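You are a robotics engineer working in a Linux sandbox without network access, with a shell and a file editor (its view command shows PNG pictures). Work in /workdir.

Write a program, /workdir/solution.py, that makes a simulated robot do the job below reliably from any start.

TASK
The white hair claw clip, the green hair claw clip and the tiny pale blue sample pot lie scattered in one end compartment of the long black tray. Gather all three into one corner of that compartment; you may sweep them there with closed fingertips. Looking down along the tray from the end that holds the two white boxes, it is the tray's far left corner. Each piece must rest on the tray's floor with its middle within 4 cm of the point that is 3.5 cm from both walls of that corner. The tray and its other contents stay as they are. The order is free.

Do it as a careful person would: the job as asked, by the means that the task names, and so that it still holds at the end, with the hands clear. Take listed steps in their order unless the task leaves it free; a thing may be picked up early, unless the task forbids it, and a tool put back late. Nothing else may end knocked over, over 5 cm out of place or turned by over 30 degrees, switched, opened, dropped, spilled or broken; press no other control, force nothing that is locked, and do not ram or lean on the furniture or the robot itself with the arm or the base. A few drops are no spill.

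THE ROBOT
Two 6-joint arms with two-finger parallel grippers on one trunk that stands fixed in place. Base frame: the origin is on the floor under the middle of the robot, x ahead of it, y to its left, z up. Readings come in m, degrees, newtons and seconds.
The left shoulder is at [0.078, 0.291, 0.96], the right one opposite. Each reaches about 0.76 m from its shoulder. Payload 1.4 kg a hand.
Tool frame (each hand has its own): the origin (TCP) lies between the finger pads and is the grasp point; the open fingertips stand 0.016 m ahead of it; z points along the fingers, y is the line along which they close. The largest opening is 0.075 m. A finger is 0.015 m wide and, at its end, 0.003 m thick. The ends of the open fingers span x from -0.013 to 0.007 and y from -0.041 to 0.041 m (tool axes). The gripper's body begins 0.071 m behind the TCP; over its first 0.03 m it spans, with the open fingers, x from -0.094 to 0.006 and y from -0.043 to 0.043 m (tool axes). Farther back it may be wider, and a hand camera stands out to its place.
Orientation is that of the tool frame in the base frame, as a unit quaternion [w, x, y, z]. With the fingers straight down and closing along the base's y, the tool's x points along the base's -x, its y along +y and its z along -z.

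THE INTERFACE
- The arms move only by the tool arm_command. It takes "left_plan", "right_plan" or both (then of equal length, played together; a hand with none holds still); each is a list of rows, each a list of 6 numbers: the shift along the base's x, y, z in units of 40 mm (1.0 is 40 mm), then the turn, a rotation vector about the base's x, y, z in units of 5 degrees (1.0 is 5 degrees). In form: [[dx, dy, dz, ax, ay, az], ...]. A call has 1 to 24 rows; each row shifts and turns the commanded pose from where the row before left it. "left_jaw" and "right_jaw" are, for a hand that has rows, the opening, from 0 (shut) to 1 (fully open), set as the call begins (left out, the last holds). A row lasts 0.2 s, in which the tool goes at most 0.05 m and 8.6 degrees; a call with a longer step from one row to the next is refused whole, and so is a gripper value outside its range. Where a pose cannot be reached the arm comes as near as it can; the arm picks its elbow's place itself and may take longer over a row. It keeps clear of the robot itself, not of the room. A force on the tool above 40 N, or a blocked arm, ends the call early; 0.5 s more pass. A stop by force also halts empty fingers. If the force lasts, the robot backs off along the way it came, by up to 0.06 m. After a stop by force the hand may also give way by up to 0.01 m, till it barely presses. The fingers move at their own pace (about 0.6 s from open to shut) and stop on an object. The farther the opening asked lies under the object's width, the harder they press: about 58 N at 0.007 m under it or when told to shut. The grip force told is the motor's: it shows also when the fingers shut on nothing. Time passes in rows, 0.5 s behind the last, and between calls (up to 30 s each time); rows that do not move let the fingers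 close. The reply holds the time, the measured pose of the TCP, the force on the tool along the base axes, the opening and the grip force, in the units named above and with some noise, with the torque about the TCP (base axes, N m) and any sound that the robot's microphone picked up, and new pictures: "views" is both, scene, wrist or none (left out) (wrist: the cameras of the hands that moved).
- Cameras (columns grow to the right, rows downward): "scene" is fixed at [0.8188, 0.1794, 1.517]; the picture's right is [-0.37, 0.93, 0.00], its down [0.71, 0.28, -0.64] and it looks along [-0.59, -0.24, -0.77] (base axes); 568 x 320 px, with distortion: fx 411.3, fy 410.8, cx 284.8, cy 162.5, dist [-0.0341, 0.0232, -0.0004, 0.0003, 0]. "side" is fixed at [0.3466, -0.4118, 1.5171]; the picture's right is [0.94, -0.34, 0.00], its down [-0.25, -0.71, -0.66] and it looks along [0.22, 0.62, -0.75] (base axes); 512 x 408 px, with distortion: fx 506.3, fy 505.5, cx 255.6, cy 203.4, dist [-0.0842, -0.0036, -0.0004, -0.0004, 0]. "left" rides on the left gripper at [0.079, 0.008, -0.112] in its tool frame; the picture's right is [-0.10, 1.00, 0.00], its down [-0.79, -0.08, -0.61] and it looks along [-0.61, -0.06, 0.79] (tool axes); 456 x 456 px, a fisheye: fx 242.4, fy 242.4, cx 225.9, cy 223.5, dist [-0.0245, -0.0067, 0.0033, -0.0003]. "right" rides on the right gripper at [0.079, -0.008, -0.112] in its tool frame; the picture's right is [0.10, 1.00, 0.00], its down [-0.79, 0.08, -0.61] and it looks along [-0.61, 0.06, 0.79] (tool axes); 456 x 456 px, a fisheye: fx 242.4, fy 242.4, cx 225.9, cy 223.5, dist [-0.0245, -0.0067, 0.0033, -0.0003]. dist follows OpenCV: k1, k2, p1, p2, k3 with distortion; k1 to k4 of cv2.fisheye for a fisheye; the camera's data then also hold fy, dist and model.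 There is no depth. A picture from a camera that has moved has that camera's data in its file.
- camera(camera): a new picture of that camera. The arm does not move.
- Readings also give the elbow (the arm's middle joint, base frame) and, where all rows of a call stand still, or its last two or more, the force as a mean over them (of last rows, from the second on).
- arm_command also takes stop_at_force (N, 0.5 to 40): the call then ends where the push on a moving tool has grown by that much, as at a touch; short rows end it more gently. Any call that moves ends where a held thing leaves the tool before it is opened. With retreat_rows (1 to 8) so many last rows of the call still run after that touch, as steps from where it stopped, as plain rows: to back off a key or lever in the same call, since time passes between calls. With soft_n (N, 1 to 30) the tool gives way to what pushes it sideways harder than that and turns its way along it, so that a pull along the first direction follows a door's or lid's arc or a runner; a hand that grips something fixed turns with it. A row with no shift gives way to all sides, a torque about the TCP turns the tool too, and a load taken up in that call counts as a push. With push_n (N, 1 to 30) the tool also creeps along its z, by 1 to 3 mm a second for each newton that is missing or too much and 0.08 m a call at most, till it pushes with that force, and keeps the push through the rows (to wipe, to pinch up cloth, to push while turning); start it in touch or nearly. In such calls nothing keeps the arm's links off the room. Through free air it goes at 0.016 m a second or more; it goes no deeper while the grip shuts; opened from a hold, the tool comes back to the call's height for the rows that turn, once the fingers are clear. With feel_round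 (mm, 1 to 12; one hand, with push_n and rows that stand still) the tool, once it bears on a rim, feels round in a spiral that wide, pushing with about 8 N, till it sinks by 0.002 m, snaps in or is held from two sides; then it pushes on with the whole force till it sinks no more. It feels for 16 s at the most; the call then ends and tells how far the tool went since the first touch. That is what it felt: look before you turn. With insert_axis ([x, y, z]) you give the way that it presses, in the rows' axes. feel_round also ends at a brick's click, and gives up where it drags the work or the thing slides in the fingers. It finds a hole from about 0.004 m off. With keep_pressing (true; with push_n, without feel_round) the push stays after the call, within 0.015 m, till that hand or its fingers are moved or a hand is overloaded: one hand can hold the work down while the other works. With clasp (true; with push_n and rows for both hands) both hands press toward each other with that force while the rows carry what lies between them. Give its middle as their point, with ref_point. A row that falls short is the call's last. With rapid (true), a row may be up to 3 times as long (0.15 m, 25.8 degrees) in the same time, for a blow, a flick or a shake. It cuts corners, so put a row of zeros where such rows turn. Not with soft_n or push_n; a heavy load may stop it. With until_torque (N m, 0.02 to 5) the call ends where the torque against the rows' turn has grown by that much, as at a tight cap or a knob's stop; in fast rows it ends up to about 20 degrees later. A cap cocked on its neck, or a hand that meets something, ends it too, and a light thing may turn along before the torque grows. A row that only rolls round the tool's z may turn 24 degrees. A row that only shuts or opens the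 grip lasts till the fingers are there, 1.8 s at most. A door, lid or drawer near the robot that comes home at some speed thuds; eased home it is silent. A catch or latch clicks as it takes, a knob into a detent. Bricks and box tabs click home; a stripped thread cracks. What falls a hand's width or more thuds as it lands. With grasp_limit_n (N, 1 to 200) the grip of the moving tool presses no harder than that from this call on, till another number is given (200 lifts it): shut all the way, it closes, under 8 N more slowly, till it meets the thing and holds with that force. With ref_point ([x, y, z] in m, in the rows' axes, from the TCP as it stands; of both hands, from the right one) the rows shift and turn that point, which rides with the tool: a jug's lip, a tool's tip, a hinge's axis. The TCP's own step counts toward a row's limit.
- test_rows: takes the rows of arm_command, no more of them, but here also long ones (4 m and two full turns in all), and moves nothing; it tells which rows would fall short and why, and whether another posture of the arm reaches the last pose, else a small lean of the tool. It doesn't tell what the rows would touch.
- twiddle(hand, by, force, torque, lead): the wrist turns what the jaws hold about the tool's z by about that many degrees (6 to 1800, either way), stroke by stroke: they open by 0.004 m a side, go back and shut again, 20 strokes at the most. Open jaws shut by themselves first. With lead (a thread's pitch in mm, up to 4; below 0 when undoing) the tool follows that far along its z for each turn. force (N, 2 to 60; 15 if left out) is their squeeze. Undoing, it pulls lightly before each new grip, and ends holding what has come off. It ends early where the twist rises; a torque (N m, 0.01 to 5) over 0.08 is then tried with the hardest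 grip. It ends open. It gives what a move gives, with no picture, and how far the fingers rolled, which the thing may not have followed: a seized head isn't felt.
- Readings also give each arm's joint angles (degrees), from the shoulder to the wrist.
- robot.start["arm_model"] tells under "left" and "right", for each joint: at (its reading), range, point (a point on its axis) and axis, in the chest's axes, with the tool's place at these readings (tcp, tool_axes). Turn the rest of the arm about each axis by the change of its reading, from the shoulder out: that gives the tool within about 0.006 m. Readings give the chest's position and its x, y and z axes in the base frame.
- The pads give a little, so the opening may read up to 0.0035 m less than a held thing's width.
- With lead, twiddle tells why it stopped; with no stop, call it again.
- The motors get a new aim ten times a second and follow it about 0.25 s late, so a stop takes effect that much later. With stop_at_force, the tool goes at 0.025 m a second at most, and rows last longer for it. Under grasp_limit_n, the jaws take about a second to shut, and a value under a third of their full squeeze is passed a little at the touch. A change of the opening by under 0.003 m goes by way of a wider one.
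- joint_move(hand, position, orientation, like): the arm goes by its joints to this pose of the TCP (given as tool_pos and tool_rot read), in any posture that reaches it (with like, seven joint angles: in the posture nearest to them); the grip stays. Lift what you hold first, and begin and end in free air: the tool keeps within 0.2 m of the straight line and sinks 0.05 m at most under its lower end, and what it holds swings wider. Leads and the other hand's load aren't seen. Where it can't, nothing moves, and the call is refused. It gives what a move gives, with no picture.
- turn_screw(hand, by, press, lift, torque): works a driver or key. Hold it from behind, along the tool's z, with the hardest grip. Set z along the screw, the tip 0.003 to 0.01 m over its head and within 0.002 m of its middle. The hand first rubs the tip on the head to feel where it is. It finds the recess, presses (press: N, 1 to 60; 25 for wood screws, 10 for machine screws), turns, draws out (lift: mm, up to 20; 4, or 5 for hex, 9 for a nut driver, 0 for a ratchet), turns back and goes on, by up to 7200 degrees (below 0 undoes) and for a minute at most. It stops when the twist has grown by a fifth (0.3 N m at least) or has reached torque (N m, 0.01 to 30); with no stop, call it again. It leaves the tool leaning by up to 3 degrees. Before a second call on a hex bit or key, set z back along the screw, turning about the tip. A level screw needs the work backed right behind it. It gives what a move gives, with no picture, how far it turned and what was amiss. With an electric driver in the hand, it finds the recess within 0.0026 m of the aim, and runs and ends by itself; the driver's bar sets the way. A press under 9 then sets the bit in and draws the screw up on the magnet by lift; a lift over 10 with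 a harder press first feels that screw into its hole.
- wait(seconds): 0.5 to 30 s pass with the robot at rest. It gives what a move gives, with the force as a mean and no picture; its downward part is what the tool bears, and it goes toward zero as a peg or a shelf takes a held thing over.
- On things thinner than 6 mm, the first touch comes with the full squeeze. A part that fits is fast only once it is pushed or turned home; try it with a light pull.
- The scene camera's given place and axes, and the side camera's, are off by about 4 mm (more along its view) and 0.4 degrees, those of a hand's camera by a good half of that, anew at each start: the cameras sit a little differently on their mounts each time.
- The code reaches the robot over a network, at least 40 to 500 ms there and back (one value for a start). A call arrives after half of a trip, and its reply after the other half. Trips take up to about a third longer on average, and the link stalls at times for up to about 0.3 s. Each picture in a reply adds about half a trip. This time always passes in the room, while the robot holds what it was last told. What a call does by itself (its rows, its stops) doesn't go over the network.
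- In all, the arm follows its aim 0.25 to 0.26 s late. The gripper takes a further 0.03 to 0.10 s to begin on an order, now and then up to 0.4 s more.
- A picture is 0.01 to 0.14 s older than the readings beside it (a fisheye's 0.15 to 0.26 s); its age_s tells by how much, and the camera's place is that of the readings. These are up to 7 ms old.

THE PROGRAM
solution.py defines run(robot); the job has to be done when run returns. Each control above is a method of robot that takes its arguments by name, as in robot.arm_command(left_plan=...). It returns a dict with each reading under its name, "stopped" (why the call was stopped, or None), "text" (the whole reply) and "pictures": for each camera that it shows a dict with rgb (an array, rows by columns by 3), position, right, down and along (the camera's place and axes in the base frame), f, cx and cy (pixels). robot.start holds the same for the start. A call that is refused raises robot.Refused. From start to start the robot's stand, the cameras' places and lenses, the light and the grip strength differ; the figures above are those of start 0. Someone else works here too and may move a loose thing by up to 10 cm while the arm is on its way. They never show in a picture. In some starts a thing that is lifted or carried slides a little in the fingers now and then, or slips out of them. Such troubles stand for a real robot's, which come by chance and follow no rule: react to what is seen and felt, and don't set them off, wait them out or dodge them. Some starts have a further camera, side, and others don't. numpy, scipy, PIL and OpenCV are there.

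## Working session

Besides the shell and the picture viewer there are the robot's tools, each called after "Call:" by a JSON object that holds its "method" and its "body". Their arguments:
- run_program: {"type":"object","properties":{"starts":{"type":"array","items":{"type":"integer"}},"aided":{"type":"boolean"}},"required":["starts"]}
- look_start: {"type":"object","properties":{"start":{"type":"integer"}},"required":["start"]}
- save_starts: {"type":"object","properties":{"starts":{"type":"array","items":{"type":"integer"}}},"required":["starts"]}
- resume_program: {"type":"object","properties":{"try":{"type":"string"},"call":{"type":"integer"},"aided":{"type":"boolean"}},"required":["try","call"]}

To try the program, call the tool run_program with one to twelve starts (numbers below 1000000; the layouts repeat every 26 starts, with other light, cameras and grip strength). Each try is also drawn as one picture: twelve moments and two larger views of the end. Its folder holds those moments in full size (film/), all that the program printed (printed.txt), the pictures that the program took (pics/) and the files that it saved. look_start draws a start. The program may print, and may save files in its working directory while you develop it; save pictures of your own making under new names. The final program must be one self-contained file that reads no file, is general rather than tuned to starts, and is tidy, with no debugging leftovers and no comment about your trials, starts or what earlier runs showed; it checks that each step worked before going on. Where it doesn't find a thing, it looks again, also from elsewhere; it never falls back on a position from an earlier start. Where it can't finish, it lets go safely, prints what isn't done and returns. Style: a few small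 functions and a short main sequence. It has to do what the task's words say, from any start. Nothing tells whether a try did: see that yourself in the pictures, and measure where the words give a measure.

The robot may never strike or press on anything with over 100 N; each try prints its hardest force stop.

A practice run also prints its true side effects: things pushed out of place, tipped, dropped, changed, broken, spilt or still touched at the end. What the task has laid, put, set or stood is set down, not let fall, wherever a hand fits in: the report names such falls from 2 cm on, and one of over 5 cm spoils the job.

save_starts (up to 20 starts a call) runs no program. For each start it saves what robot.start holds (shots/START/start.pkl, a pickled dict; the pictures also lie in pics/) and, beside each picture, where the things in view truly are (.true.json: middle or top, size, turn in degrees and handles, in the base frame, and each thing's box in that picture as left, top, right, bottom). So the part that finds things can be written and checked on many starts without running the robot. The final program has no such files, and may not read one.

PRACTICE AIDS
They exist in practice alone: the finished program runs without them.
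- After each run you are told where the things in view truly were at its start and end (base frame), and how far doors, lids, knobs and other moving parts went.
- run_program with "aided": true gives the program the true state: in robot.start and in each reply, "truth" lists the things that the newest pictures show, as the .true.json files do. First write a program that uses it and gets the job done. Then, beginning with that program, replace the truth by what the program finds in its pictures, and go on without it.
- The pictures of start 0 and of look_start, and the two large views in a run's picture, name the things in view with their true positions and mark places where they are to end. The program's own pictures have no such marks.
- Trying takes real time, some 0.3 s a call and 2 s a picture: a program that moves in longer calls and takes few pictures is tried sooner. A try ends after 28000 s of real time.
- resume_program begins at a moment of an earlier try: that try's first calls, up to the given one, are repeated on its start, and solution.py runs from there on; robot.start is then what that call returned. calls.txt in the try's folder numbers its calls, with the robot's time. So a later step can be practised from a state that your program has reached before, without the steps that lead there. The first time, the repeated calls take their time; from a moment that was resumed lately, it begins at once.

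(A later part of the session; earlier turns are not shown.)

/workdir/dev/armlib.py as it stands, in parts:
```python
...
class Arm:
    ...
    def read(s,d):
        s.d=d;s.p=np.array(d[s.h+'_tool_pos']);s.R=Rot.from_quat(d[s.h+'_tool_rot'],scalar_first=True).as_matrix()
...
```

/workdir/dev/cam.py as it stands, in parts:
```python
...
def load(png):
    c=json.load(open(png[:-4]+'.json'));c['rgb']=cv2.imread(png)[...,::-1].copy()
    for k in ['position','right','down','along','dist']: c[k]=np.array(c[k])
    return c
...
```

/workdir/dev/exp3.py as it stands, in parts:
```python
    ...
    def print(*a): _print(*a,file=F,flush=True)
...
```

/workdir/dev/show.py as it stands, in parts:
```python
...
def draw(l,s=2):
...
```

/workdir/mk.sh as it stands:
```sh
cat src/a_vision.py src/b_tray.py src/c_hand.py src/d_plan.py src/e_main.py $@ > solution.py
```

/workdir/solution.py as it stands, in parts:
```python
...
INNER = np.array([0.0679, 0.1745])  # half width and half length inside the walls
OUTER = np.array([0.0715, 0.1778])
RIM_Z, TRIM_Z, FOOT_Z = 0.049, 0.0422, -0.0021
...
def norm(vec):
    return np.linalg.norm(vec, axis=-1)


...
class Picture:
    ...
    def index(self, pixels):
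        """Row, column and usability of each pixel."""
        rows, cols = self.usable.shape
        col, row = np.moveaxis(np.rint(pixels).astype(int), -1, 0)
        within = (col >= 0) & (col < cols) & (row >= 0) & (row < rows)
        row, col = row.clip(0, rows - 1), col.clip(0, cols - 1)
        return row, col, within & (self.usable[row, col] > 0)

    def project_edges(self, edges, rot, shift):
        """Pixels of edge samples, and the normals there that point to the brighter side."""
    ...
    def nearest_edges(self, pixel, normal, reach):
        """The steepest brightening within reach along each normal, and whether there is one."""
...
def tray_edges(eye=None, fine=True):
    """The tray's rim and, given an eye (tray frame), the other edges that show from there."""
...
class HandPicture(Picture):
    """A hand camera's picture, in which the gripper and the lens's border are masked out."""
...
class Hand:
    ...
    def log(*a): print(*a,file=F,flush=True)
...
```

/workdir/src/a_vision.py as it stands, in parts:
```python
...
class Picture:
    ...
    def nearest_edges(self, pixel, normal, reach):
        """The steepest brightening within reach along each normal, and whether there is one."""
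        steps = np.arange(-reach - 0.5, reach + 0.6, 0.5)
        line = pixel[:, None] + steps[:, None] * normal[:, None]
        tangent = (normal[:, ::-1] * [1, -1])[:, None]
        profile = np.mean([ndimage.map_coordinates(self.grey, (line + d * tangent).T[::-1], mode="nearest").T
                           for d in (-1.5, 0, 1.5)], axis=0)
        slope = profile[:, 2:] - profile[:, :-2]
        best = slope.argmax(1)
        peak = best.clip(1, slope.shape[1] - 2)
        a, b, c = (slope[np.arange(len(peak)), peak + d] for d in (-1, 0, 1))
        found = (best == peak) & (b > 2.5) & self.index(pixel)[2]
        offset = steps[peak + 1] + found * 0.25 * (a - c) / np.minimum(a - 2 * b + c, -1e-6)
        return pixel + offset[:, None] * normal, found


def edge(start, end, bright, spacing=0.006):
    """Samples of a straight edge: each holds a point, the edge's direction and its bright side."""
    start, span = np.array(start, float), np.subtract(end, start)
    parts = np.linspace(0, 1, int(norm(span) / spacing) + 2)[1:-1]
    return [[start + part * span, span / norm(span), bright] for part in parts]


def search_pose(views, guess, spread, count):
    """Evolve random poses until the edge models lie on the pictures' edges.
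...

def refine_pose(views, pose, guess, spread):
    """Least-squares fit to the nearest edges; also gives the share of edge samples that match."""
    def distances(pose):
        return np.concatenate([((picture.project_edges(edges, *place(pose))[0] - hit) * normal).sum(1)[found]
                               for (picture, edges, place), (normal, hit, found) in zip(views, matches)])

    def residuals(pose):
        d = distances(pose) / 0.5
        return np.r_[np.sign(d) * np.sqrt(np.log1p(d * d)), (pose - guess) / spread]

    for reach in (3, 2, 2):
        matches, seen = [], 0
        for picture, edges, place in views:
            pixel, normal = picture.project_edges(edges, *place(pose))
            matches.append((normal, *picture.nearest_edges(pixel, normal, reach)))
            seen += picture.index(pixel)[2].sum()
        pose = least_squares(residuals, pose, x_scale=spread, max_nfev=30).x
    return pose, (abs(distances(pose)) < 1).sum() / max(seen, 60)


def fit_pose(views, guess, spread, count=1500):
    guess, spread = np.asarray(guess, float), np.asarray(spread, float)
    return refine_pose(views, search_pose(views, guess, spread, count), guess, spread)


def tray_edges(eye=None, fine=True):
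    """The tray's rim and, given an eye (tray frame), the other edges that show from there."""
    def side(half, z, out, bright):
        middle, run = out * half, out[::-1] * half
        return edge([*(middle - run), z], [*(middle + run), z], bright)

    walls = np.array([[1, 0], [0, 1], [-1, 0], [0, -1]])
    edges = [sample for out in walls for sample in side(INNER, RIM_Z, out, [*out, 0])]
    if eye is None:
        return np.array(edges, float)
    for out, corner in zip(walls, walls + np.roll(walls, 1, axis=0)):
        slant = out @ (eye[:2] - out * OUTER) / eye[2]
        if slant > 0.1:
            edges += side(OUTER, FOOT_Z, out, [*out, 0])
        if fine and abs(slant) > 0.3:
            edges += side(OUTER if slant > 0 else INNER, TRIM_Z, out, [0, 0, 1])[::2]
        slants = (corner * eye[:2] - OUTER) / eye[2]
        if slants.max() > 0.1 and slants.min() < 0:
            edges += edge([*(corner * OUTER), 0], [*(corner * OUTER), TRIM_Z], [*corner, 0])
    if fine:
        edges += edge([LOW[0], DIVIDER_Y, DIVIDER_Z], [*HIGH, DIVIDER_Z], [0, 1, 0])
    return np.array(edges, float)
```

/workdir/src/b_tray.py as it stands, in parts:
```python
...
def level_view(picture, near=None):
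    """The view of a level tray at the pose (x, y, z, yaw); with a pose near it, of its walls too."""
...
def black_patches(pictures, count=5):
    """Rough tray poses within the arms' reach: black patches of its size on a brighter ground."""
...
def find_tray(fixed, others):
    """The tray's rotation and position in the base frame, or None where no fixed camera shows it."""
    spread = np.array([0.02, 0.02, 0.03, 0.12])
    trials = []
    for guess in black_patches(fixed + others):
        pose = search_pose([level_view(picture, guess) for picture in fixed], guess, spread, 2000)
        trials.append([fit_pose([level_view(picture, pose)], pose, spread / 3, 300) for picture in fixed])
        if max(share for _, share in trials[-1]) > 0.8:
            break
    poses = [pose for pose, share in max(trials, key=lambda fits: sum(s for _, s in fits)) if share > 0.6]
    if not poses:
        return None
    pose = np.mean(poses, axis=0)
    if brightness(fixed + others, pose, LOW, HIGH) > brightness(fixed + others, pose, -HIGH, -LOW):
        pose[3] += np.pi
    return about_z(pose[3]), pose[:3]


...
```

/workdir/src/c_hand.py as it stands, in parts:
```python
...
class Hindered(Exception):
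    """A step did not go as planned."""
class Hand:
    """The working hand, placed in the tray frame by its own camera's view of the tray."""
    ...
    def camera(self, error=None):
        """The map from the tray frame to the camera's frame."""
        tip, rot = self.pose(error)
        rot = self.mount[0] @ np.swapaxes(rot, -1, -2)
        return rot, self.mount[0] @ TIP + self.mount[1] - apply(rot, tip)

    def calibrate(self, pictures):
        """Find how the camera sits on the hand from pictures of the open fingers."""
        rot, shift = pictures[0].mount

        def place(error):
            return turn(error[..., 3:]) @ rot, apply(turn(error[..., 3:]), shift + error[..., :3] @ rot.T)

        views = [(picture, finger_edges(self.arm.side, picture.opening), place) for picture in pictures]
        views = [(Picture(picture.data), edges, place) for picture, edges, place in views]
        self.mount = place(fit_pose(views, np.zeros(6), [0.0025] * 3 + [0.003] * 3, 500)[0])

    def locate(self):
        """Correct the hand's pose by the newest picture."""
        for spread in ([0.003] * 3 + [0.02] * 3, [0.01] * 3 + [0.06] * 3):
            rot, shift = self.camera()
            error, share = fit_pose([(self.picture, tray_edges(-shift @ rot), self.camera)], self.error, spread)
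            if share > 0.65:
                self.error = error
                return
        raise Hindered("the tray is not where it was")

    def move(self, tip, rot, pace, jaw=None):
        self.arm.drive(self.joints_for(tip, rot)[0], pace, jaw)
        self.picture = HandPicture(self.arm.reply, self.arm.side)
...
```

```bash
cd /workdir && cat dev/t19.py && cat dev/t20.py && cat dev/st.py && cat dev/sm.sh && ls runs && ls dev
```

```text
import glob
exec(open('solution.py').read())
def groups(E):
    z=E[:,0,2];cross=abs(E[:,1,0])>.5;vert=abs(E[:,1,2])>.5
    g={'rimL':np.isclose(z,RIM_Z)&~cross,'rimX':np.isclose(z,RIM_Z)&cross,'div':np.isclose(z,DIVIDER_Z),'trim':np.isclose(z,TRIM_Z),'foot':np.isclose(z,FOOT_Z),'vert':vert,'cross':cross}
    return g
R={}
for f in sorted(glob.glob('runs/00[89]*/log.pkl')):
    for k,l in enumerate(pickle.load(open(f,'rb'))):
        P=HandPicture(l['d'],l['side']);rot,sh=l['cam'];E=tray_edges(-sh@rot)
        px,n=P.project_edges(E,rot,sh);hit,found=P.nearest_edges(px,n,2);ok=found&(norm(hit-px)<1);seen=P.index(px)[2]
        tag='view' if l['pace']==0.03 else 'other'
        r={g:(ok[m].sum(),seen[m].sum()) for g,m in groups(E).items()}
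        R.setdefault(tag,[]).append((f[5:-8],k,l['share'],r))
for tag,v in R.items():
    print(tag,len(v),np.percentile([x[2]*100 for x in v],[0,1,5,50]))
    for g in v[0][3]:
        a=np.array([x[3][g] for x in v]);m=a[:,1]>5
        print('  ',g,'n',np.percentile(a[:,1],[0,5,50]),'ok',np.percentile(a[:,0],[0,1,5,50]),'share',np.percentile(100*a[m,0]/a[m,1],[0,1,5,25,50]))
    for x in sorted(v,key=lambda x:x[2])[:5]: print(x[0],x[1],round(x[2],2),{g:f'{a}/{b}' for g,(a,b) in x[3].items()})
import glob,re,numpy as np,ast
X=[];Y=[]
for f in sorted(glob.glob('runs/0*/trace.txt')):
    if int(f[5:8])<8: continue
    L=[l for l in open(f) if l.startswith(('SEEN','STROKE'))]
    for a,s,b in zip(L,L[1:],L[2:]):
        if not(a[1]=='E' and s[1]=='T' and b[1]=='E') or 'None' in s: continue
        v=np.array(re.findall(r'-?\d+\.?\d*',s),float);A=ast.literal_eval(a[5:]);B={n:p for n,p,_ in ast.literal_eval(b[5:])}
        n,p,_=min(A,key=lambda x:np.linalg.norm(x[1]-v[:2]));d=np.array(B[n])-p;plan=v[13:15]-v[:2]
        if np.linalg.norm(d)<30: continue
        ang=np.arctan2(d[1],d[0])-np.radians(v[2])
        X.append([v[3]/10,v[5]/10,v[8]/10,v[9],n[0]=='s']);Y.append([ang,np.linalg.norm(d)-np.linalg.norm(plan)])
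X=np.array(X);Y=np.array(Y)
for m in(X[:,4]>0,X[:,4]==0,X[:,4]>-1):
  for cols in([2],[0,2],[0,1,2],[0,1,2,3]):
    c=np.linalg.lstsq(X[m][:,cols],Y[m,0],rcond=None)[0];print(m.sum(),cols,c.round(3),(Y[m,0]-X[m][:,cols]@c).std().round(3),Y[m,1].mean().round(1),Y[m,1].std().round(1))
import sys
exec(open('solution.py').read())
import pickle
np.set_printoptions(precision=1,suppress=True,linewidth=200)
for d in sys.argv[1:]:
    L=pickle.load(open(d+'/log.pkl','rb'))
    low=[l for l in L if l['want'][2]<0.012]
    miss=np.array([l['tip']-l['want'] for l in low])*1000
    zmin=[];cl=[]
    for l in L:
        H=hand_points(l['rot'])+l['rot']@FACE+l['tip'];zmin.append(H[:,2].min());H=H[H[:,2]<RIM_Z]
        if len(H): cl.append(min((H[:,:2]-LOW).min(),(HIGH-H[:,:2]).min()))
    tilt=max([t['tilt'] for l in L for t in l['d'].get('truth',[]) if t['name'] in('hair claw clip','sample pot lid')],default=-1)
    tr=open(d+'/trace.txt').read()
    print(d[5:],'strokes',sum(l['pace']==0.02 for l in L),'moved',tr.count('MOVED'),'miss sd',miss.std(0),'max',round(norm(miss).max(),1),'blocked',[(k,round(l['want'][2]*1000)) for k,l in enumerate(L) if l['pace']==0.004 and norm(l['tip']-l['want'])>0.008],f'zmin {min(zmin)*1000:.1f} clear {min(cl)*1000:.1f} share {min(l["share"] for l in L):.2f} tilt {tilt} F {max(norm(np.array(l["d"][l["side"]+"_contact_force"])) for l in L):.0f}')
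for d in "$@"; do echo == $d; grep -E "^(SEEN|STROKE|MOVED)" $d/trace.txt | sed "s/[a-z]* clip//g; s/sample pot//; s/'',//g; s/  */ /g" | cut -c1-170; done
003_start1
004_start0
004_start2
004_start3
005_start0
005_start1
006_start2
006_start3
006_start4
006_start5
006_start6
006_start7
007_start5
008_start10
008_start11
008_start12
008_start13
008_start14
008_start15
008_start8
008_start9
009_start16
009_start17
009_start18
009_start19
009_start20
009_start28
009_start32
009_start8
X.pkl
armlib.py
cam.py
collect.py
dry.py
exp2.py
exp3.py
exp4.py
finger.py
kin.py
maps.py
mont.py
pl.py
rim.py
rim2.py
show.py
sm.sh
st.py
summ.py
t1.py
t10.py
t11.py
t12.py
t13.py
t14.py
t15.py
t16.py
t17.py
t18.py
t19.py
t2.py
t20.py
t3.py
t4.py
t5.py
t6.py
t7.py
t8.py
t9.py
trace.py
views.pkl
```

```bash
cd /workdir && sed -i "s/np.percentile(100\*a\[m,0\]\/a\[m,1\],\[0,1,5,25,50\]))/np.percentile(100*a[m,0]\/a[m,1],[0,1,5,25,50]) if m.any() else None)/" dev/t19.py && time python dev/t19.py
```

```text
view 116 [70.1 71.9 73.2 81.4]
   rimL n [42.  44.8 51. ] ok [42.  43.  44.8 51. ] share [ 97.5  97.8  98.8 100.  100. ]
   rimX n [14. 17. 22.] ok [14.  14.3 17.  22. ] share [ 68.2  72.8  78.8 100.  100. ]
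   div n [17. 22. 22.] ok [16. 17. 20. 22.] share [ 72.7  87.   94.3  95.5 100. ]
   trim n [13. 16. 26.] ok [0. 0. 0. 7.] share [ 0.   0.   0.  11.1 28. ]
   foot n [0. 0. 0.] ok [0. 0. 0. 0.] share None
   vert n [0. 0. 0.] ok [0. 0. 0. 0.] share None
   cross n [39. 44. 55.] ok [39.  39.  40.8 45. ] share [76.4 77.1 80.  83.6 90.4]
009_start18 57 0.7 {'rimL': '52/52', 'rimX': '20/22', 'div': '21/22', 'trim': '1/25', 'foot': '0/0', 'vert': '0/0', 'cross': '42/55'}
009_start17 0 0.72 {'rimL': '50/50', 'rimX': '19/19', 'div': '21/22', 'trim': '2/25', 'foot': '0/0', 'vert': '0/0', 'cross': '40/52'}
009_start17 62 0.72 {'rimL': '49/49', 'rimX': '22/22', 'div': '16/22', 'trim': '5/35', 'foot': '0/0', 'vert': '0/0', 'cross': '43/55'}
008_start15 14 0.72 {'rimL': '50/50', 'rimX': '22/22', 'div': '21/22', 'trim': '1/24', 'foot': '0/0', 'vert': '0/0', 'cross': '44/55'}
008_start15 50 0.73 {'rimL': '49/49', 'rimX': '22/22', 'div': '22/22', 'trim': '1/36', 'foot': '0/0', 'vert': '0/0', 'cross': '45/55'}
other 817 [65.9 71.9 82.5 94.4]
   rimL n [20. 24. 51.] ok [20. 21. 24. 48.] share [ 79.5  84.   89.2  94.7 100. ]
   rimX n [ 0.  6. 22.] ok [ 0.  0.  5. 22.] share [  0.   14.   83.5 100.  100. ]
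   div n [0. 0. 9.] ok [0. 0. 0. 9.] share [  0.   46.7  57.9  87.5 100. ]
   trim n [ 5. 10. 26.] ok [ 0.  2.  7. 21.] share [ 0.  11.2 47.3 76.5 88.9]
   foot n [ 0.  0. 23.] ok [ 0.  0.  0. 23.] share [ 44.1  60.4  67.4  89.8 100. ]
   vert n [ 0.  0. 11.] ok [ 0.  0.  0. 10.] share [ 50.   85.7 100.  100.  100. ]
   cross n [17. 28. 55.] ok [14.  16.2 25.  53. ] share [45.2 55.3 74.2 90.9 96.9]
009_start8 43 0.66 {'rimL': '34/39', 'rimX': '11/11', 'div': '10/20', 'trim': '2/18', 'foot': '0/0', 'vert': '0/0', 'cross': '21/37'}
009_start8 44 0.68 {'rimL': '34/38', 'rimX': '11/11', 'div': '11/20', 'trim': '3/18', 'foot': '0/0', 'vert': '0/0', 'cross': '22/37'}
008_start8 5 0.68 {'rimL': '32/35', 'rimX': '11/11', 'div': '13/21', 'trim': '1/17', 'foot': '0/0', 'vert': '0/0', 'cross': '24/38'}
008_start8 7 0.68 {'rimL': '30/35', 'rimX': '0/6', 'div': '11/18', 'trim': '15/23', 'foot': '0/0', 'vert': '0/0', 'cross': '16/29'}
008_start8 6 0.69 {'rimL': '30/34', 'rimX': '12/12', 'div': '11/19', 'trim': '2/16', 'foot': '0/0', 'vert': '0/0', 'cross': '23/37'}
real	0m29.962s
user	0m28.449s
sys	0m0.473s
```

```bash
cd /workdir && cat dev/show.py; cat > dev/t21.py <<'E'
import glob
exec(open('solution.py').read())
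R=[]
for f in sorted(glob.glob('runs/00[89]*/log.pkl')):
    for k,l in enumerate(pickle.load(open(f,'rb'))):
        P=HandPicture(l['d'],l['side']);rot,sh=l['cam'];eye=-sh@rot;E=tray_edges(eye)
        px,n=P.project_edges(E,rot,sh);hit,found=P.nearest_edges(px,n,2);ok=found&(norm(hit-px)<1);seen=P.index(px)[2]
        z=E[:,0,2];trim=np.isclose(z,TRIM_Z)&(abs(E[:,1,2])<.5)
        for out in np.array([[1,0],[0,1],[-1,0],[0,-1]]):
            slant=out@(eye[:2]-out*OUTER)/eye[2]
            m=trim&np.isclose(E[:,0,:2]@out,abs(out@(OUTER if slant>0 else INNER)))
            if seen[m].sum()>3: R.append((slant,ok[m].sum(),seen[m].sum(),*out))
R=np.array(R)
for lo,hi in zip([-9,-2,-1.5,-1,-.8,-.6,-.5,-.4,0,.4,.6,1],[-2,-1.5,-1,-.8,-.6,-.5,-.4,0,.4,.6,1,9]):
    m=(R[:,0]>lo)&(R[:,0]<=hi)
    if m.any(): print(lo,hi,m.sum(),np.percentile(100*R[m,1]/R[m,2],[5,25,50,75]))
E
python dev/t21.py; python dev/show.py runs/009_start8 43 44 
```

```text
import sys
exec(open('solution.py').read())
import pickle
def draw(l,s=2):
    P=HandPicture(l['d'],l['side']);R,t=l['cam']
    im=cv2.resize((255*(P.rgb[...,::-1]/255.)**.6).astype(np.uint8),None,fx=s,fy=s,interpolation=cv2.INTER_CUBIC)
    def pts(X,c):
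        for u in P.project(np.array(X)@R.T+t): cv2.circle(im,tuple(np.rint((u+.5)*s-.5).astype(int)),1,c,-1)
    pts(tray_edges(-t@R)[:,0],(0,255,0))
    for th in l['d'].get('truth',[]):
        if th['name']=='sample pot lid': pts(th['centre']-l['T']+np.c_[0.011*WAYS[::4],0.0035+0*WAYS[::4,0]],(0,0,255))
        if 'hair claw' in th['name']: pts([th['centre']-l['T']],(0,0,255))
    H=hand_points(np.eye(3))+FACE;pts(H[H[:,2]>-0.07]@l['rot'].T+l['tip'],(255,255,0))
    return im
if __name__=='__main__':
    L=pickle.load(open(f'runs/{sys.argv[1]}/log.pkl','rb'))
    I=[draw(L[int(k)])[250:700,150:650] for k in sys.argv[2:]]
    I+=[0*I[0]]*(-len(I)%3)
    cv2.imwrite('/tmp/m.png',np.vstack([np.hstack(I[i:i+3]) for i in range(0,len(I),3)]))
-9 -2 188 [ 75.   90.9 100.  100. ]
-2 -1.5 200 [ 50.   81.8  90.9 100. ]
-1.5 -1 356 [ 20.   71.4  90.  100. ]
-1 -0.8 222 [33.3 72.7 87.  95.8]
-0.8 -0.6 197 [ 33.3  63.   81.8 100. ]
-0.6 -0.5 114 [27.3 50.  76.4 98.8]
-0.5 -0.4 156 [13.  42.9 63.6 90.9]
-0.4 0 274 [ 0.   0.  33.3 80. ]
0 0.4 196 [ 33.3 100.  100.  100. ]
0.4 0.6 172 [ 96.5 100.  100.  100. ]
0.6 1 7 [100. 100. 100. 100.]Traceback (most recent call last):
  File "/workdir/dev/show.py", line 16, in <module>
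    L=pickle.load(open(f'runs/{sys.argv[1]}/log.pkl','rb'))
                  ~~~~^^^^^^^^^^^^^^^^^^^^^^^^^^^^^^^^^^^^
FileNotFoundError: [Errno 2] No such file or directory: 'runs/runs/009_start8/log.pkl'
```

```bash
cd /workdir && cat > dev/show2.py <<'E'
import sys
exec(open('dev/show.py').read().split("if __name__")[0])
L=pickle.load(open(f'runs/{sys.argv[1]}/log.pkl','rb'))
I=[draw(L[int(k)]) for k in sys.argv[2:]]
cv2.imwrite('/tmp/m.png',np.hstack(I))
E
python dev/show2.py 009_start8 43 44
```

```text
(no output)
```

View /tmp/m.png

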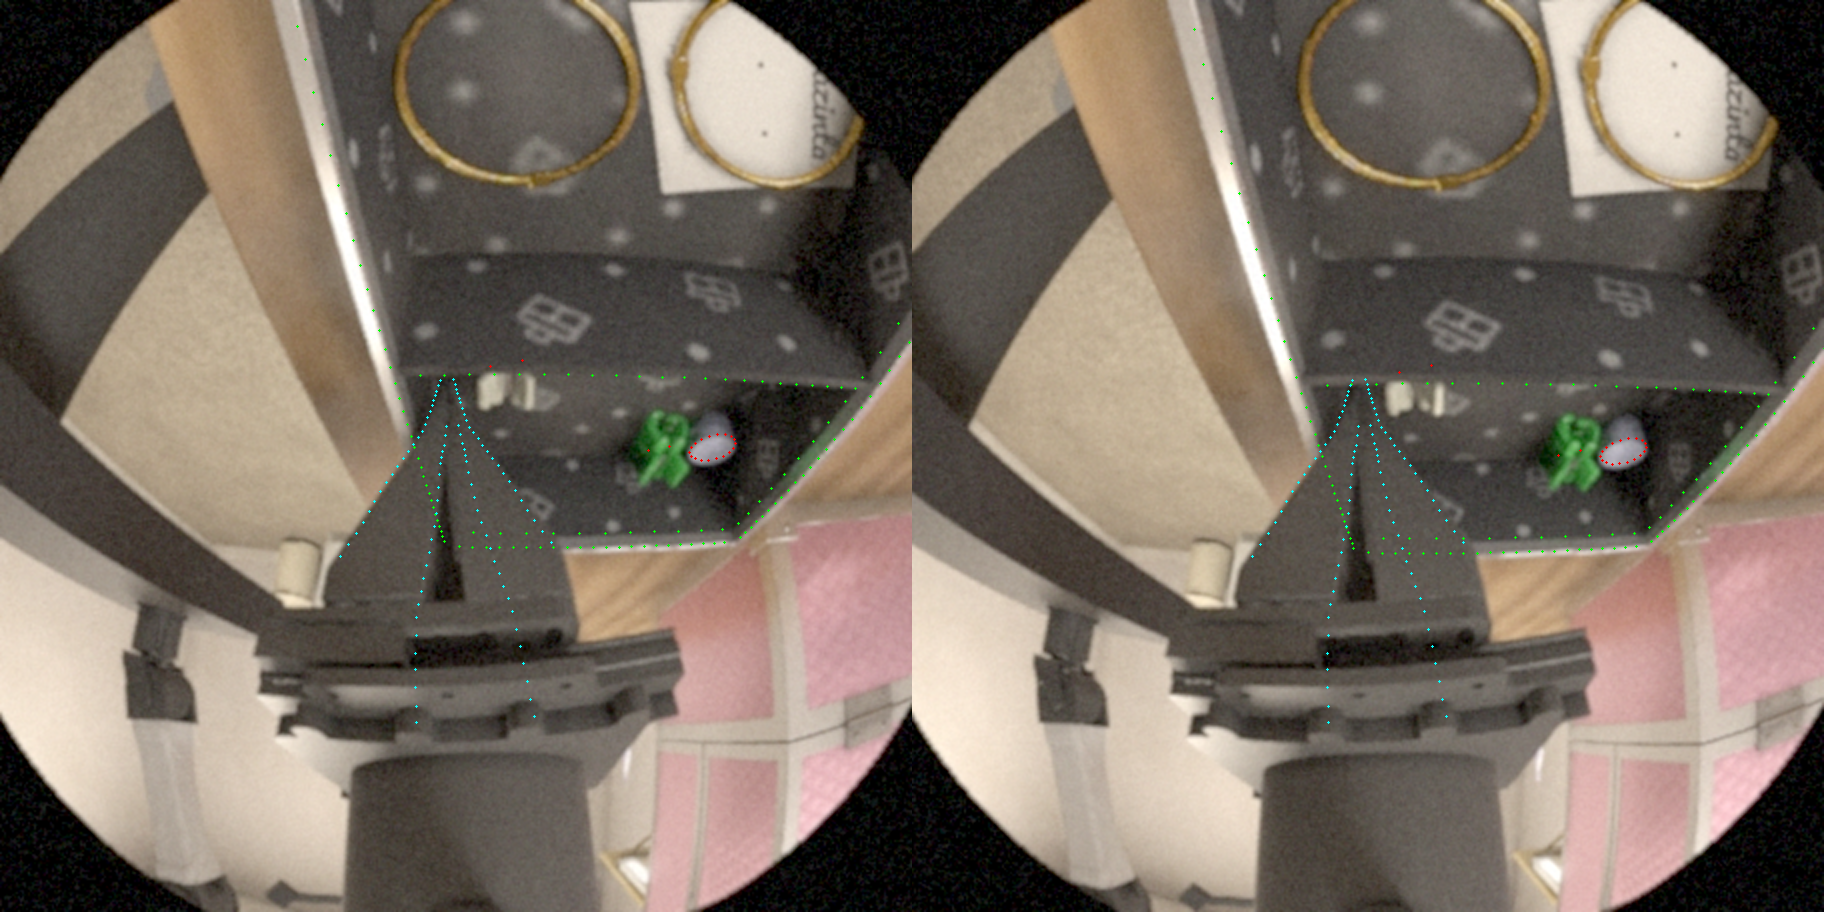

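```bash
cd /workdir && cp -r src old/src_v9 && python - <<'E'
import re
p='src/a_vision.py';s=open(p).read()
s=s.replace('''        return pixel + offset[:, None] * normal, found

''','''        return pixel + offset[:, None] * normal, found

    def match_share(self, edges, rot, shift, fewest):
        """The share of the edge samples in view, counted as at least the fewest, that lie on the picture's edges."""
        pixel, normal = self.project_edges(edges, rot, shift)
        hit, found = self.nearest_edges(pixel, normal, 2)
        return (found & (norm(hit - pixel) < 1)).sum() / max(self.index(pixel)[2].sum(), fewest)

''')
old=s[s.index('def refine_pose'):s.index('def tray_edges')]
new='''def fit_pose(views, guess, spread, count=1500):
    """Search for the pose, then refine it by least squares against the nearest edges."""
    def residuals(pose):
        gaps = np.concatenate([((picture.project_edges(edges, *place(pose))[0] - hit) * normal).sum(1)[found]
                               for (picture, edges, place), (normal, hit, found) in zip(views, matches)]) / 0.5
        return np.r_[np.sign(gaps) * np.sqrt(np.log1p(gaps ** 2)), (pose - guess) / spread]

    pose = search_pose(views, guess, spread, count)
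    for reach in (3, 2, 2):
        matches = []
        for picture, edges, place in views:
            pixel, normal = picture.project_edges(edges, *place(pose))
            matches.append((normal, *picture.nearest_edges(pixel, normal, reach)))
        pose = least_squares(residuals, pose, x_scale=spread, max_nfev=30).x
    return pose


'''
s=s.replace(old,new)
s=s.replace("if fine and abs(slant) > 0.3:","if fine and not -0.6 < slant < 0.3:")
open(p,'w').write(s)
p='src/b_tray.py';s=open(p).read()
old=s[s.index('    spread = np.array([0.02, 0.02, 0.03, 0.12])'):s.index('        if max(share for')]
new='''    def fit(picture, near):
        _, edges, place = view = level_view(picture, near)
        pose = fit_pose([view], near, spread / 3, 300)
        return pose, picture.match_share(edges, *place(pose), 60)

    spread = np.array([0.02, 0.02, 0.03, 0.12])
    trials = []
    for guess in black_patches(fixed + others):
        near = search_pose([level_view(picture, guess) for picture in fixed], guess, spread, 2000)
        trials.append([fit(picture, near) for picture in fixed])
'''
s=s.replace(old,new)
open(p,'w').write(s)
p='src/c_hand.py';s=open(p).read()
s=s.replace("[0.0025] * 3 + [0.003] * 3, 500)[0])","np.repeat([0.0025, 0.003], 3), 500))")
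old=s[s.index('        for spread in ([0.003]'):s.index('        raise Hindered("the tray is not')]
new='''        rot, shift = self.camera()
        edges = tray_edges(-shift @ rot)
        across = abs(edges[:, 1, 0]) > 0.5
        for spread in np.repeat([[0.003, 0.02], [0.01, 0.06]], 3, axis=1):
            error = fit_pose([(self.picture, edges, self.camera)], self.error, spread)
            if all(self.picture.match_share(edges[part], *self.camera(error), 15) > 0.45 for part in (across, ~across)):
                self.error = error
                return
'''
s=s.replace(old,new)
open(p,'w').write(s)
E
sh mk.sh
cat > dev/t22.py <<'E'
import glob,pickle,sys
from multiprocessing import Pool
exec(open('solution.py').read())
np.set_printoptions(precision=2,suppress=True,linewidth=200)
class A: pass
def job(f):
    out=[];L=pickle.load(open(f,'rb'));rng=np.random.default_rng(len(L))
    for k,l in enumerate(L):
        h=Hand.__new__(Hand);h.arm=A();h.arm.reply=l['d'];h.arm.side=l['side'];h.tray=l['tray'];h.mount=l['mount'];h.picture=HandPicture(l['d'],l['side'])
        def go(e0,sp):
            rot,sh=h.camera(e0);E=tray_edges(-sh@rot);ac=abs(E[:,1,0])>.5
            e=fit_pose([(h.picture,E,h.camera)],e0,np.repeat(sp,3))
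            return [h.picture.match_share(E[p],*h.camera(e),15) for p in(ac,~ac)]+[norm(e[:3]-l['err'][:3])*1000]
        e0=L[k-1]['err'] if k else np.zeros(6)
        a=rng.uniform(0,7);d=rng.uniform(.01,.1);bad=e0+[d*np.cos(a),d*np.sin(a),0,0,0,0]
        if k%2: bad=e0+[0,d*np.sign(np.sin(a)),0,0,0,0]
        out.append((f[5:-8],k,l['pace'],go(e0,[.003,.02]),go(bad,[.003,.02]) if l['pace']>=.02 else None,go(bad,[.01,.06]) if l['pace']>=.02 else None,(bad-e0)[:2]*1000))
    return out
if __name__=='__main__':
    R=sum(Pool(4).map(job,sorted(glob.glob('runs/00[89]*/log.pkl'))),[])
    pickle.dump(R,open('/tmp/R.pkl','wb'))
    for tag,m in(('view',lambda r:r[2]==.03 and r[1]),('first',lambda r:not r[1]),('other',lambda r:r[2]!=.03)):
        a=np.array([r[3] for r in R if m(r)]);print(tag,len(a));print(np.percentile(a,[0,1,5,50,95,99,100],axis=0).T)
    for r in sorted(R,key=lambda r:min(r[3][:2]))[:8]: print(r[:3],np.array(r[3]))
    for r in sorted(R,key=lambda r:-r[3][2])[:8]: print(r[:3],np.array(r[3]))
    B=[(r[:3],np.array(x),r[6]) for r in R for x in r[4:6] if x and x[2]>4]
    print(len(B))
    for b in sorted(B,key=lambda b:-min(b[1][:2]))[:25]: print(b)
E
nproc; time OMP_NUM_THREADS=1 python dev/t22.py
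```

```text
2
view 100
[[0.8  0.83 0.86 0.98 1.   1.   1.  ]
 [0.97 0.98 0.98 1.   1.   1.   1.  ]
 [0.   0.   0.01 0.08 0.21 1.66 1.76]]
first 16
[[ 0.61  0.62  0.66  0.98  1.    1.    1.  ]
 [ 0.53  0.54  0.54  1.    1.    1.    1.  ]
 [ 0.    0.    0.    0.07  6.37  9.91 10.79]]
other 817
[[0.45 0.53 0.73 0.98 1.   1.   1.  ]
 [0.61 0.74 0.83 0.95 1.   1.   1.  ]
 [0.   0.   0.   0.   0.12 1.23 7.86]]
('009_start16', 37, 0.004) [0.45 0.96 0.23]
('008_start12', 20, 0.004) [0.48 0.87 0.24]
('008_start12', 19, 0.004) [0.48 0.96 0.26]
('009_start8', 33, 0.004) [0.49 0.88 1.68]
('009_start16', 36, 0.004) [0.5  0.94 0.12]
('009_start8', 47, 0.004) [0.5  0.85 0.18]
('009_start16', 34, 0.004) [0.51 0.98 0.08]
('008_start12', 23, 0.004) [0.52 0.9  0.55]
('008_start14', 0, 0.03) [ 0.68  0.55 10.79]
('008_start14', 41, 0.02) [0.58 0.77 7.86]
('009_start17', 0, 0.03) [0.74 1.   4.9 ]
('009_start20', 0, 0.03) [0.61 0.53 4.43]
('008_start10', 42, 0.004) [0.77 0.89 4.01]
('008_start10', 44, 0.004) [0.76 1.   3.94]
('009_start8', 23, 0.004) [0.98 0.91 2.61]
('009_start18', 0, 0.03) [0.98 0.68 2.44]
278
(('008_start13', 17, 0.03), array([  0.93,   0.9 , 116.59]), array([ 0.  , 86.61]))
(('008_start11', 73, 0.03), array([  0.83,   0.88, 116.81]), array([ 0.  , 82.87]))
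(('009_start18', 17, 0.03), array([  0.83,   0.86, 117.01]), array([ 0. , 86.6]))
(('009_start32', 17, 0.03), array([  0.83,   0.86, 116.93]), array([ 0. , 86.6]))
(('008_start8', 43, 0.03), array([  0.81,   0.93, 117.21]), array([ 0.  , 98.69]))
(('008_start8', 53, 0.02), array([0.91, 0.76, 5.62]), array([ 0.  , 11.46]))
(('008_start15', 15, 0.02), array([0.91, 0.76, 6.65]), array([ 0.  , 36.76]))
(('008_start15', 76, 0.02), array([0.76, 0.93, 6.34]), array([28.98, 20.48]))
(('009_start28', 17, 0.03), array([  0.74,   0.85, 117.03]), array([ 0. , 86.6]))
(('008_start10', 49, 0.03), array([  0.73,   0.86, 116.83]), array([ 0.  , 81.86]))
(('009_start20', 38, 0.02), array([  0.73,   0.88, 114.38]), array([43.71, 79.11]))
(('009_start20', 2, 0.02), array([ 0.8 ,  0.73, 38.95]), array([51.97, 46.86]))
(('008_start15', 65, 0.02), array([  0.73,   0.8 , 116.53]), array([ 0.  , 97.23]))
(('008_start13', 31, 0.03), array([  0.73,   0.86, 117.62]), array([ 0.  , 96.81]))
(('008_start14', 1, 0.03), array([  0.69,   0.83, 116.66]), array([ 0.  , 93.98]))
(('008_start12', 0, 0.03), array([ 0.67,  0.73, 12.56]), array([16.92,  0.95]))
(('009_start8', 31, 0.02), array([ 0.67,  0.66, 48.51]), array([ 0.  , 60.29]))
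(('009_start28', 18, 0.02), array([ 0.64,  0.71, 14.73]), array([  7.62, -12.96]))
(('008_start15', 64, 0.03), array([  0.64,   0.83, 117.66]), array([-16.16,  91.58]))
(('009_start17', 18, 0.02), array([  0.6 ,   0.7 , 117.65]), array([18.46, 91.4 ]))
(('008_start10', 1, 0.03), array([  0.59,   0.84, 116.27]), array([ 0.  , 98.66]))
(('008_start12', 2, 0.02), array([ 0.83,  0.59, 13.13]), array([17.07,  4.45]))
(('008_start10', 13, 0.02), array([ 0.58,  0.81, 18.09]), array([ 0.  , 45.67]))
(('008_start13', 18, 0.02), array([ 0.57,  0.7 , 49.43]), array([ -1.65, -50.73]))
(('008_start8', 39, 0.02), array([  0.57,   0.82, 117.27]), array([ 0.  , 79.72]))
real	8m34.467s
user	15m30.608s
sys	0m29.900s
```

```bash
cd /workdir && grep -E "^(39|4[0-6]) " runs/008_start10/trace.txt | cut -c1-120; echo; grep -E "^(39|4[0-4]) " runs/008_start14/trace.txt | cut -c1-120; python dev/show2.py 008_start10 42 44
```

```text
39 t160 [   0.5 -123.9   75. ] miss [-0.2  0.1 -3.2] err [ 1.7 -3.2 -2.1] sh 0.95 F [-0.5, -1.4, -1.4] P[12,-90,11]/-78/
40 t165 [-12.2 -61.4  97. ] miss [ 2.3 -1.  -3.3] err [ 2.  -3.2 -3.4] sh 0.91 F [2.1, 1.1, -1.1] P[12,-90,11]/-78/0 W[1
41 t175 [  27.9 -164.7   77.6] miss [-2.6  3.9  2.3] err [ 0.1  0.5 -3.3] sh 0.84 F [-6.5, -3.4, -2.2] P[12,-90,11]/-78/
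42 t179 [  27.9 -164.7   42.6] miss [ 1.  -0.2  1.1] err [ 0.4  0.6 -3.4] sh 0.85 F [-0.1, 0.4, 1.2] P[12,-90,11]/-78/0 
43 t182 [  27.9 -164.7   31.6] miss [ 0.5 -0.6  1.9] err [ 1.6 -1.9 -3.5] sh 0.87 F [-3.4, -2.3, 1.0] P[12,-90,11]/-78/0
44 t185 [  27.9 -164.7   23.6] miss [ 0.2 -1.2  5.8] err [ 1.1 -3.7  0.5] sh 0.84 F [0.6, -0.3, 1.4] P[12,-90,11]/-78/0 
45 t187 [  29.8 -163.1   16.1] miss [4.1 0.5 6.2] err [ 1.2 -3.7  1.4] sh 0.85 F [0.1, 0.0, 2.5] P[12,-90,11]/-78/0 W[15
46 t190 [  31.6 -161.6    8.6] miss [ 4.  -1.1 13.7] err [ 1.3 -3.9  2. ] sh 0.85 F [0.4, -0.3, 3.6] P[12,-90,11]/-78/0 

39 t147 [   0.2 -119.6   75. ] miss [ 1.2 -2.   0.3] err [ -6.1 -12.3 -14.6] sh 0.91 F [4.9, 2.5, 0.2] P[19,-92,11]/-72/
40 t156 [  19.4 -168.4   95.2] miss [4.3 5.8 1.4] err [-11.7  -7.7 -14.4] sh 0.73 F [-7.7, -2.2, -3.1] P[19,-92,11]/-72/
41 t168 [ 17.8 -70.8  77.8] miss [  2.   -7.4 -10.3] err [ -9.9 -14.8 -20.6] sh 0.89 F [-10.0, -4.6, -1.2] P[19,-92,11]/
42 t172 [ 17.8 -70.8  42.8] miss [3.8 0.5 1.9] err [ -5.1 -12.8 -17. ] sh 0.86 F [-4.6, -2.8, -1.6] P[19,-92,11]/-72/0 W
43 t174 [ 17.8 -70.8  31.8] miss [-0.1  1.1  0.6] err [ -5.2 -12.8 -16.6] sh 0.85 F [7.7, 2.6, 0.3] P[19,-92,11]/-72/0 W
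44 t176 [ 17.8 -70.8  23.8] miss [-0.3  0.3 -0.2] err [ -5.8 -10.5 -15.6] sh 0.88 F [-3.7, -2.6, -0.4] P[19,-92,11]/-72/
```

View /tmp/m.png

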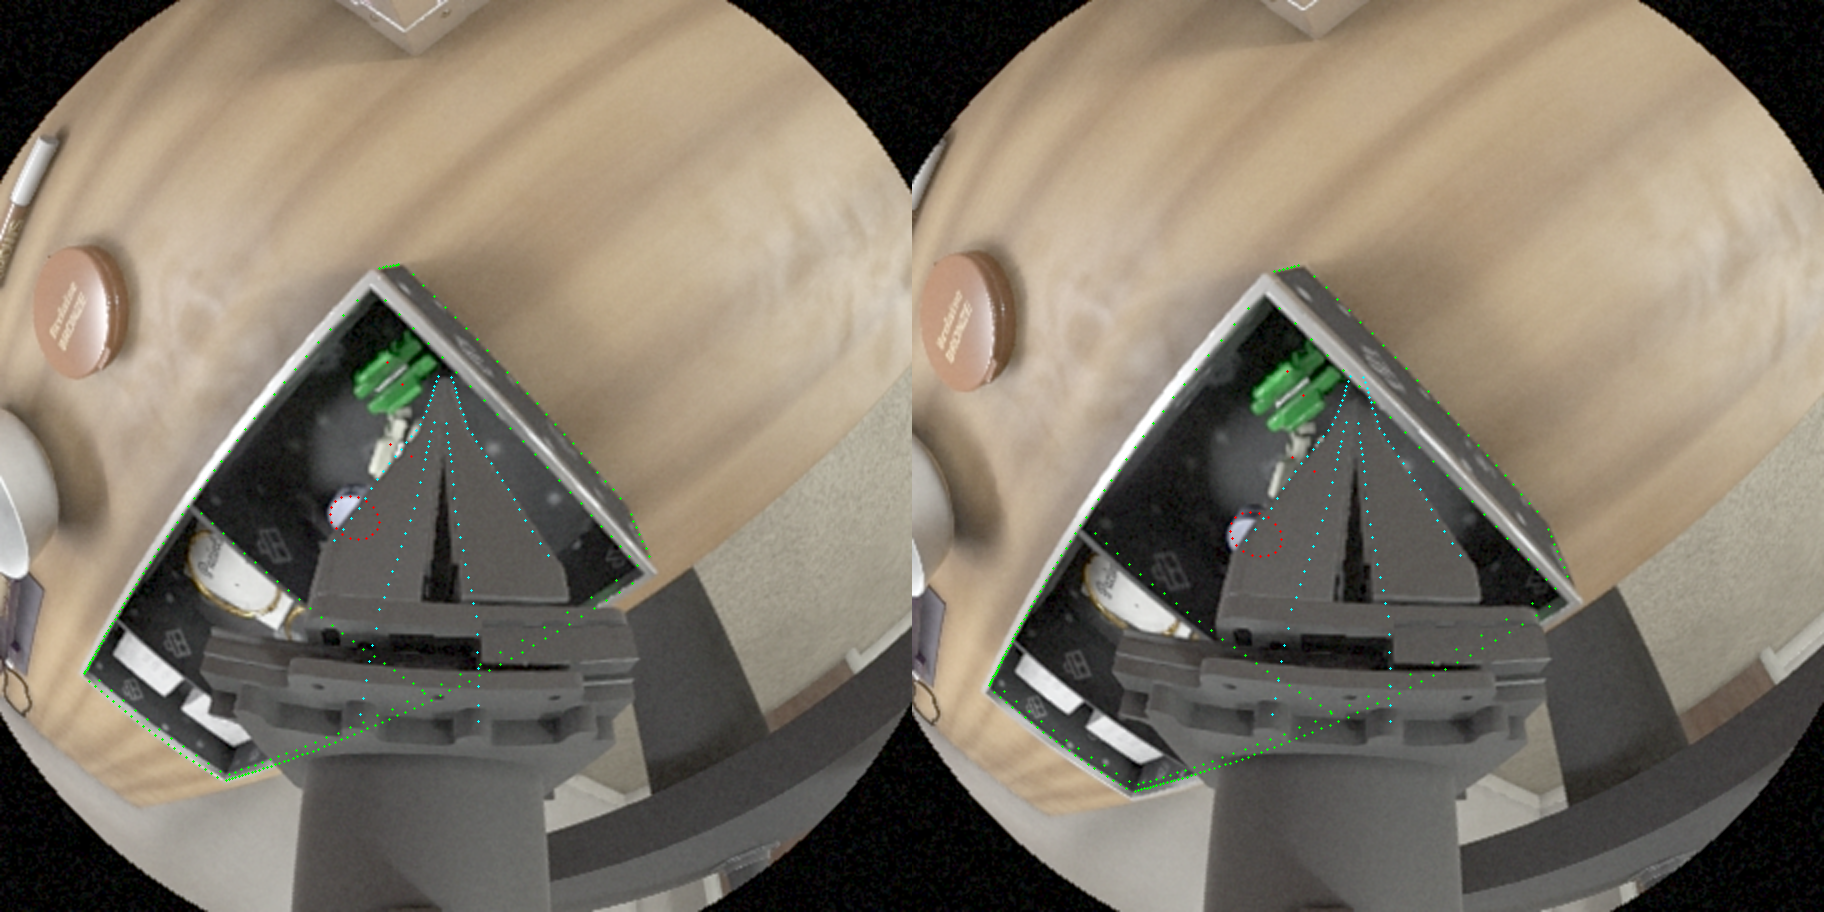

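```bash
cd /workdir && cat > dev/t23.py <<'E'
import glob,pickle,sys
from multiprocessing import Pool
exec(open('solution.py').read())
np.set_printoptions(precision=2,suppress=True,linewidth=200)
class A: pass
def job(f):
    out=[];L=pickle.load(open(f,'rb'))
    for k,l in enumerate(L):
        if not k: continue
        h=Hand.__new__(Hand);h.arm=A();h.arm.reply=l['d'];h.arm.side=l['side'];h.tray=l['tray'];h.mount=l['mount'];h.picture=HandPicture(l['d'],l['side'])
        e0=L[k-1]['err'];rot,sh=h.camera(e0);E=tray_edges(-sh@rot)
        s0=h.picture.match_share(E,*h.camera(l['err']),60)
        def go(sp):
            e=fit_pose([(h.picture,E,h.camera)],e0,np.repeat(sp,3))
            return np.r_[h.picture.match_share(E,*h.camera(e),60),e]
        c=[go(sp) for sp in([.003,.02],[.003,.02],[.01,.06],[.01,.06])] if s0<.93 or l['pace']==.02 else None
        out.append((f[5:-8],k,l['pace'],s0,l['err'],e0,c))
    return out
if __name__=='__main__':
    R=sum(Pool(2).map(job,sorted(glob.glob('runs/00[89]*/log.pkl')),1),[])
    pickle.dump(R,open('/tmp/R2.pkl','wb'))
E
time OMP_NUM_THREADS=1 OPENBLAS_NUM_THREADS=1 python dev/t23.py; cat > dev/t24.py <<'E'
import pickle,numpy as np
np.set_printoptions(precision=1,suppress=True,linewidth=200)
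R=pickle.load(open('/tmp/R2.pkl','rb'))
print(np.percentile([r[3]*100 for r in R],[0,1,5,25,50]),sum(r[6] is not None for r in R))
print('best',np.percentile([max(c[0] for c in r[6])*100 for r in R if r[6]],[0,1,5,25,50]))
for f,k,p,s0,e,e0,c in R:
    if c is None: continue
    c=np.array(c+[np.r_[s0,e]]);d=(c[:,1:4]-e0[:3])*1000
    if np.ptp(d,axis=0).max()>2: print(f,k,p,' | '.join(f'{s:.2f} {np.rint(x).astype(int).tolist()}'.replace(', ',',') for s,x in zip(c[:,0],d)))
E
python dev/t24.py
```

```text
[64.8 72.  83.9 91.3 95.7] 326
best [64.8 68.1 74.7 86.9 89.4]
008_start10 42 0.004 0.83 [0,-1,4] | 0.85 [0,0,0] | 0.85 [0,0,0] | 0.85 [0,0,0] | 0.85 [0,0,0]
008_start10 43 0.004 0.84 [1,-3,4] | 0.87 [1,-2,0] | 0.87 [1,-2,0] | 0.83 [0,-4,4] | 0.87 [1,-2,0]
008_start10 44 0.004 0.88 [0,-1,0] | 0.88 [0,-1,0] | 0.88 [0,-1,0] | 0.84 [-1,-2,4] | 0.84 [-1,-2,4]
008_start10 45 0.004 0.85 [0,0,1] | 0.85 [0,0,1] | 0.87 [1,1,-4] | 0.85 [0,0,1] | 0.85 [0,0,1]
008_start10 46 0.004 0.85 [0,0,1] | 0.85 [0,0,1] | 0.85 [0,0,1] | 0.88 [1,1,-4] | 0.85 [0,0,1]
008_start15 84 0.015 0.88 [-1,1,-1] | 0.88 [-1,1,-1] | 0.88 [-1,1,-1] | 0.85 [-1,1,1] | 0.88 [-1,1,-1]
008_start8 9 0.004 0.70 [-1,0,1] | 0.68 [-1,0,0] | 0.71 [-2,1,2] | 0.70 [-1,0,1] | 0.70 [-1,0,1]
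008_start8 15 0.02 0.90 [4,2,2] | 0.90 [4,2,2] | 0.87 [5,2,5] | 0.87 [5,2,5] | 0.90 [4,2,2]
009_start17 36 0.015 0.86 [0,0,3] | 0.86 [0,0,3] | 0.86 [0,0,3] | 0.73 [6,0,18] | 0.86 [0,0,3]
009_start8 14 0.004 0.91 [-1,-3,0] | 0.91 [-1,-3,0] | 0.91 [-3,-3,0] | 0.91 [-1,-3,0] | 0.91 [-1,-3,0]
009_start8 45 0.004 0.69 [0,-2,1] | 0.55 [-1,2,0] | 0.69 [0,-2,1] | 0.69 [0,-2,1] | 0.69 [0,-2,1]
real	6m46.533s
user	12m25.212s
sys	0m23.976s
```

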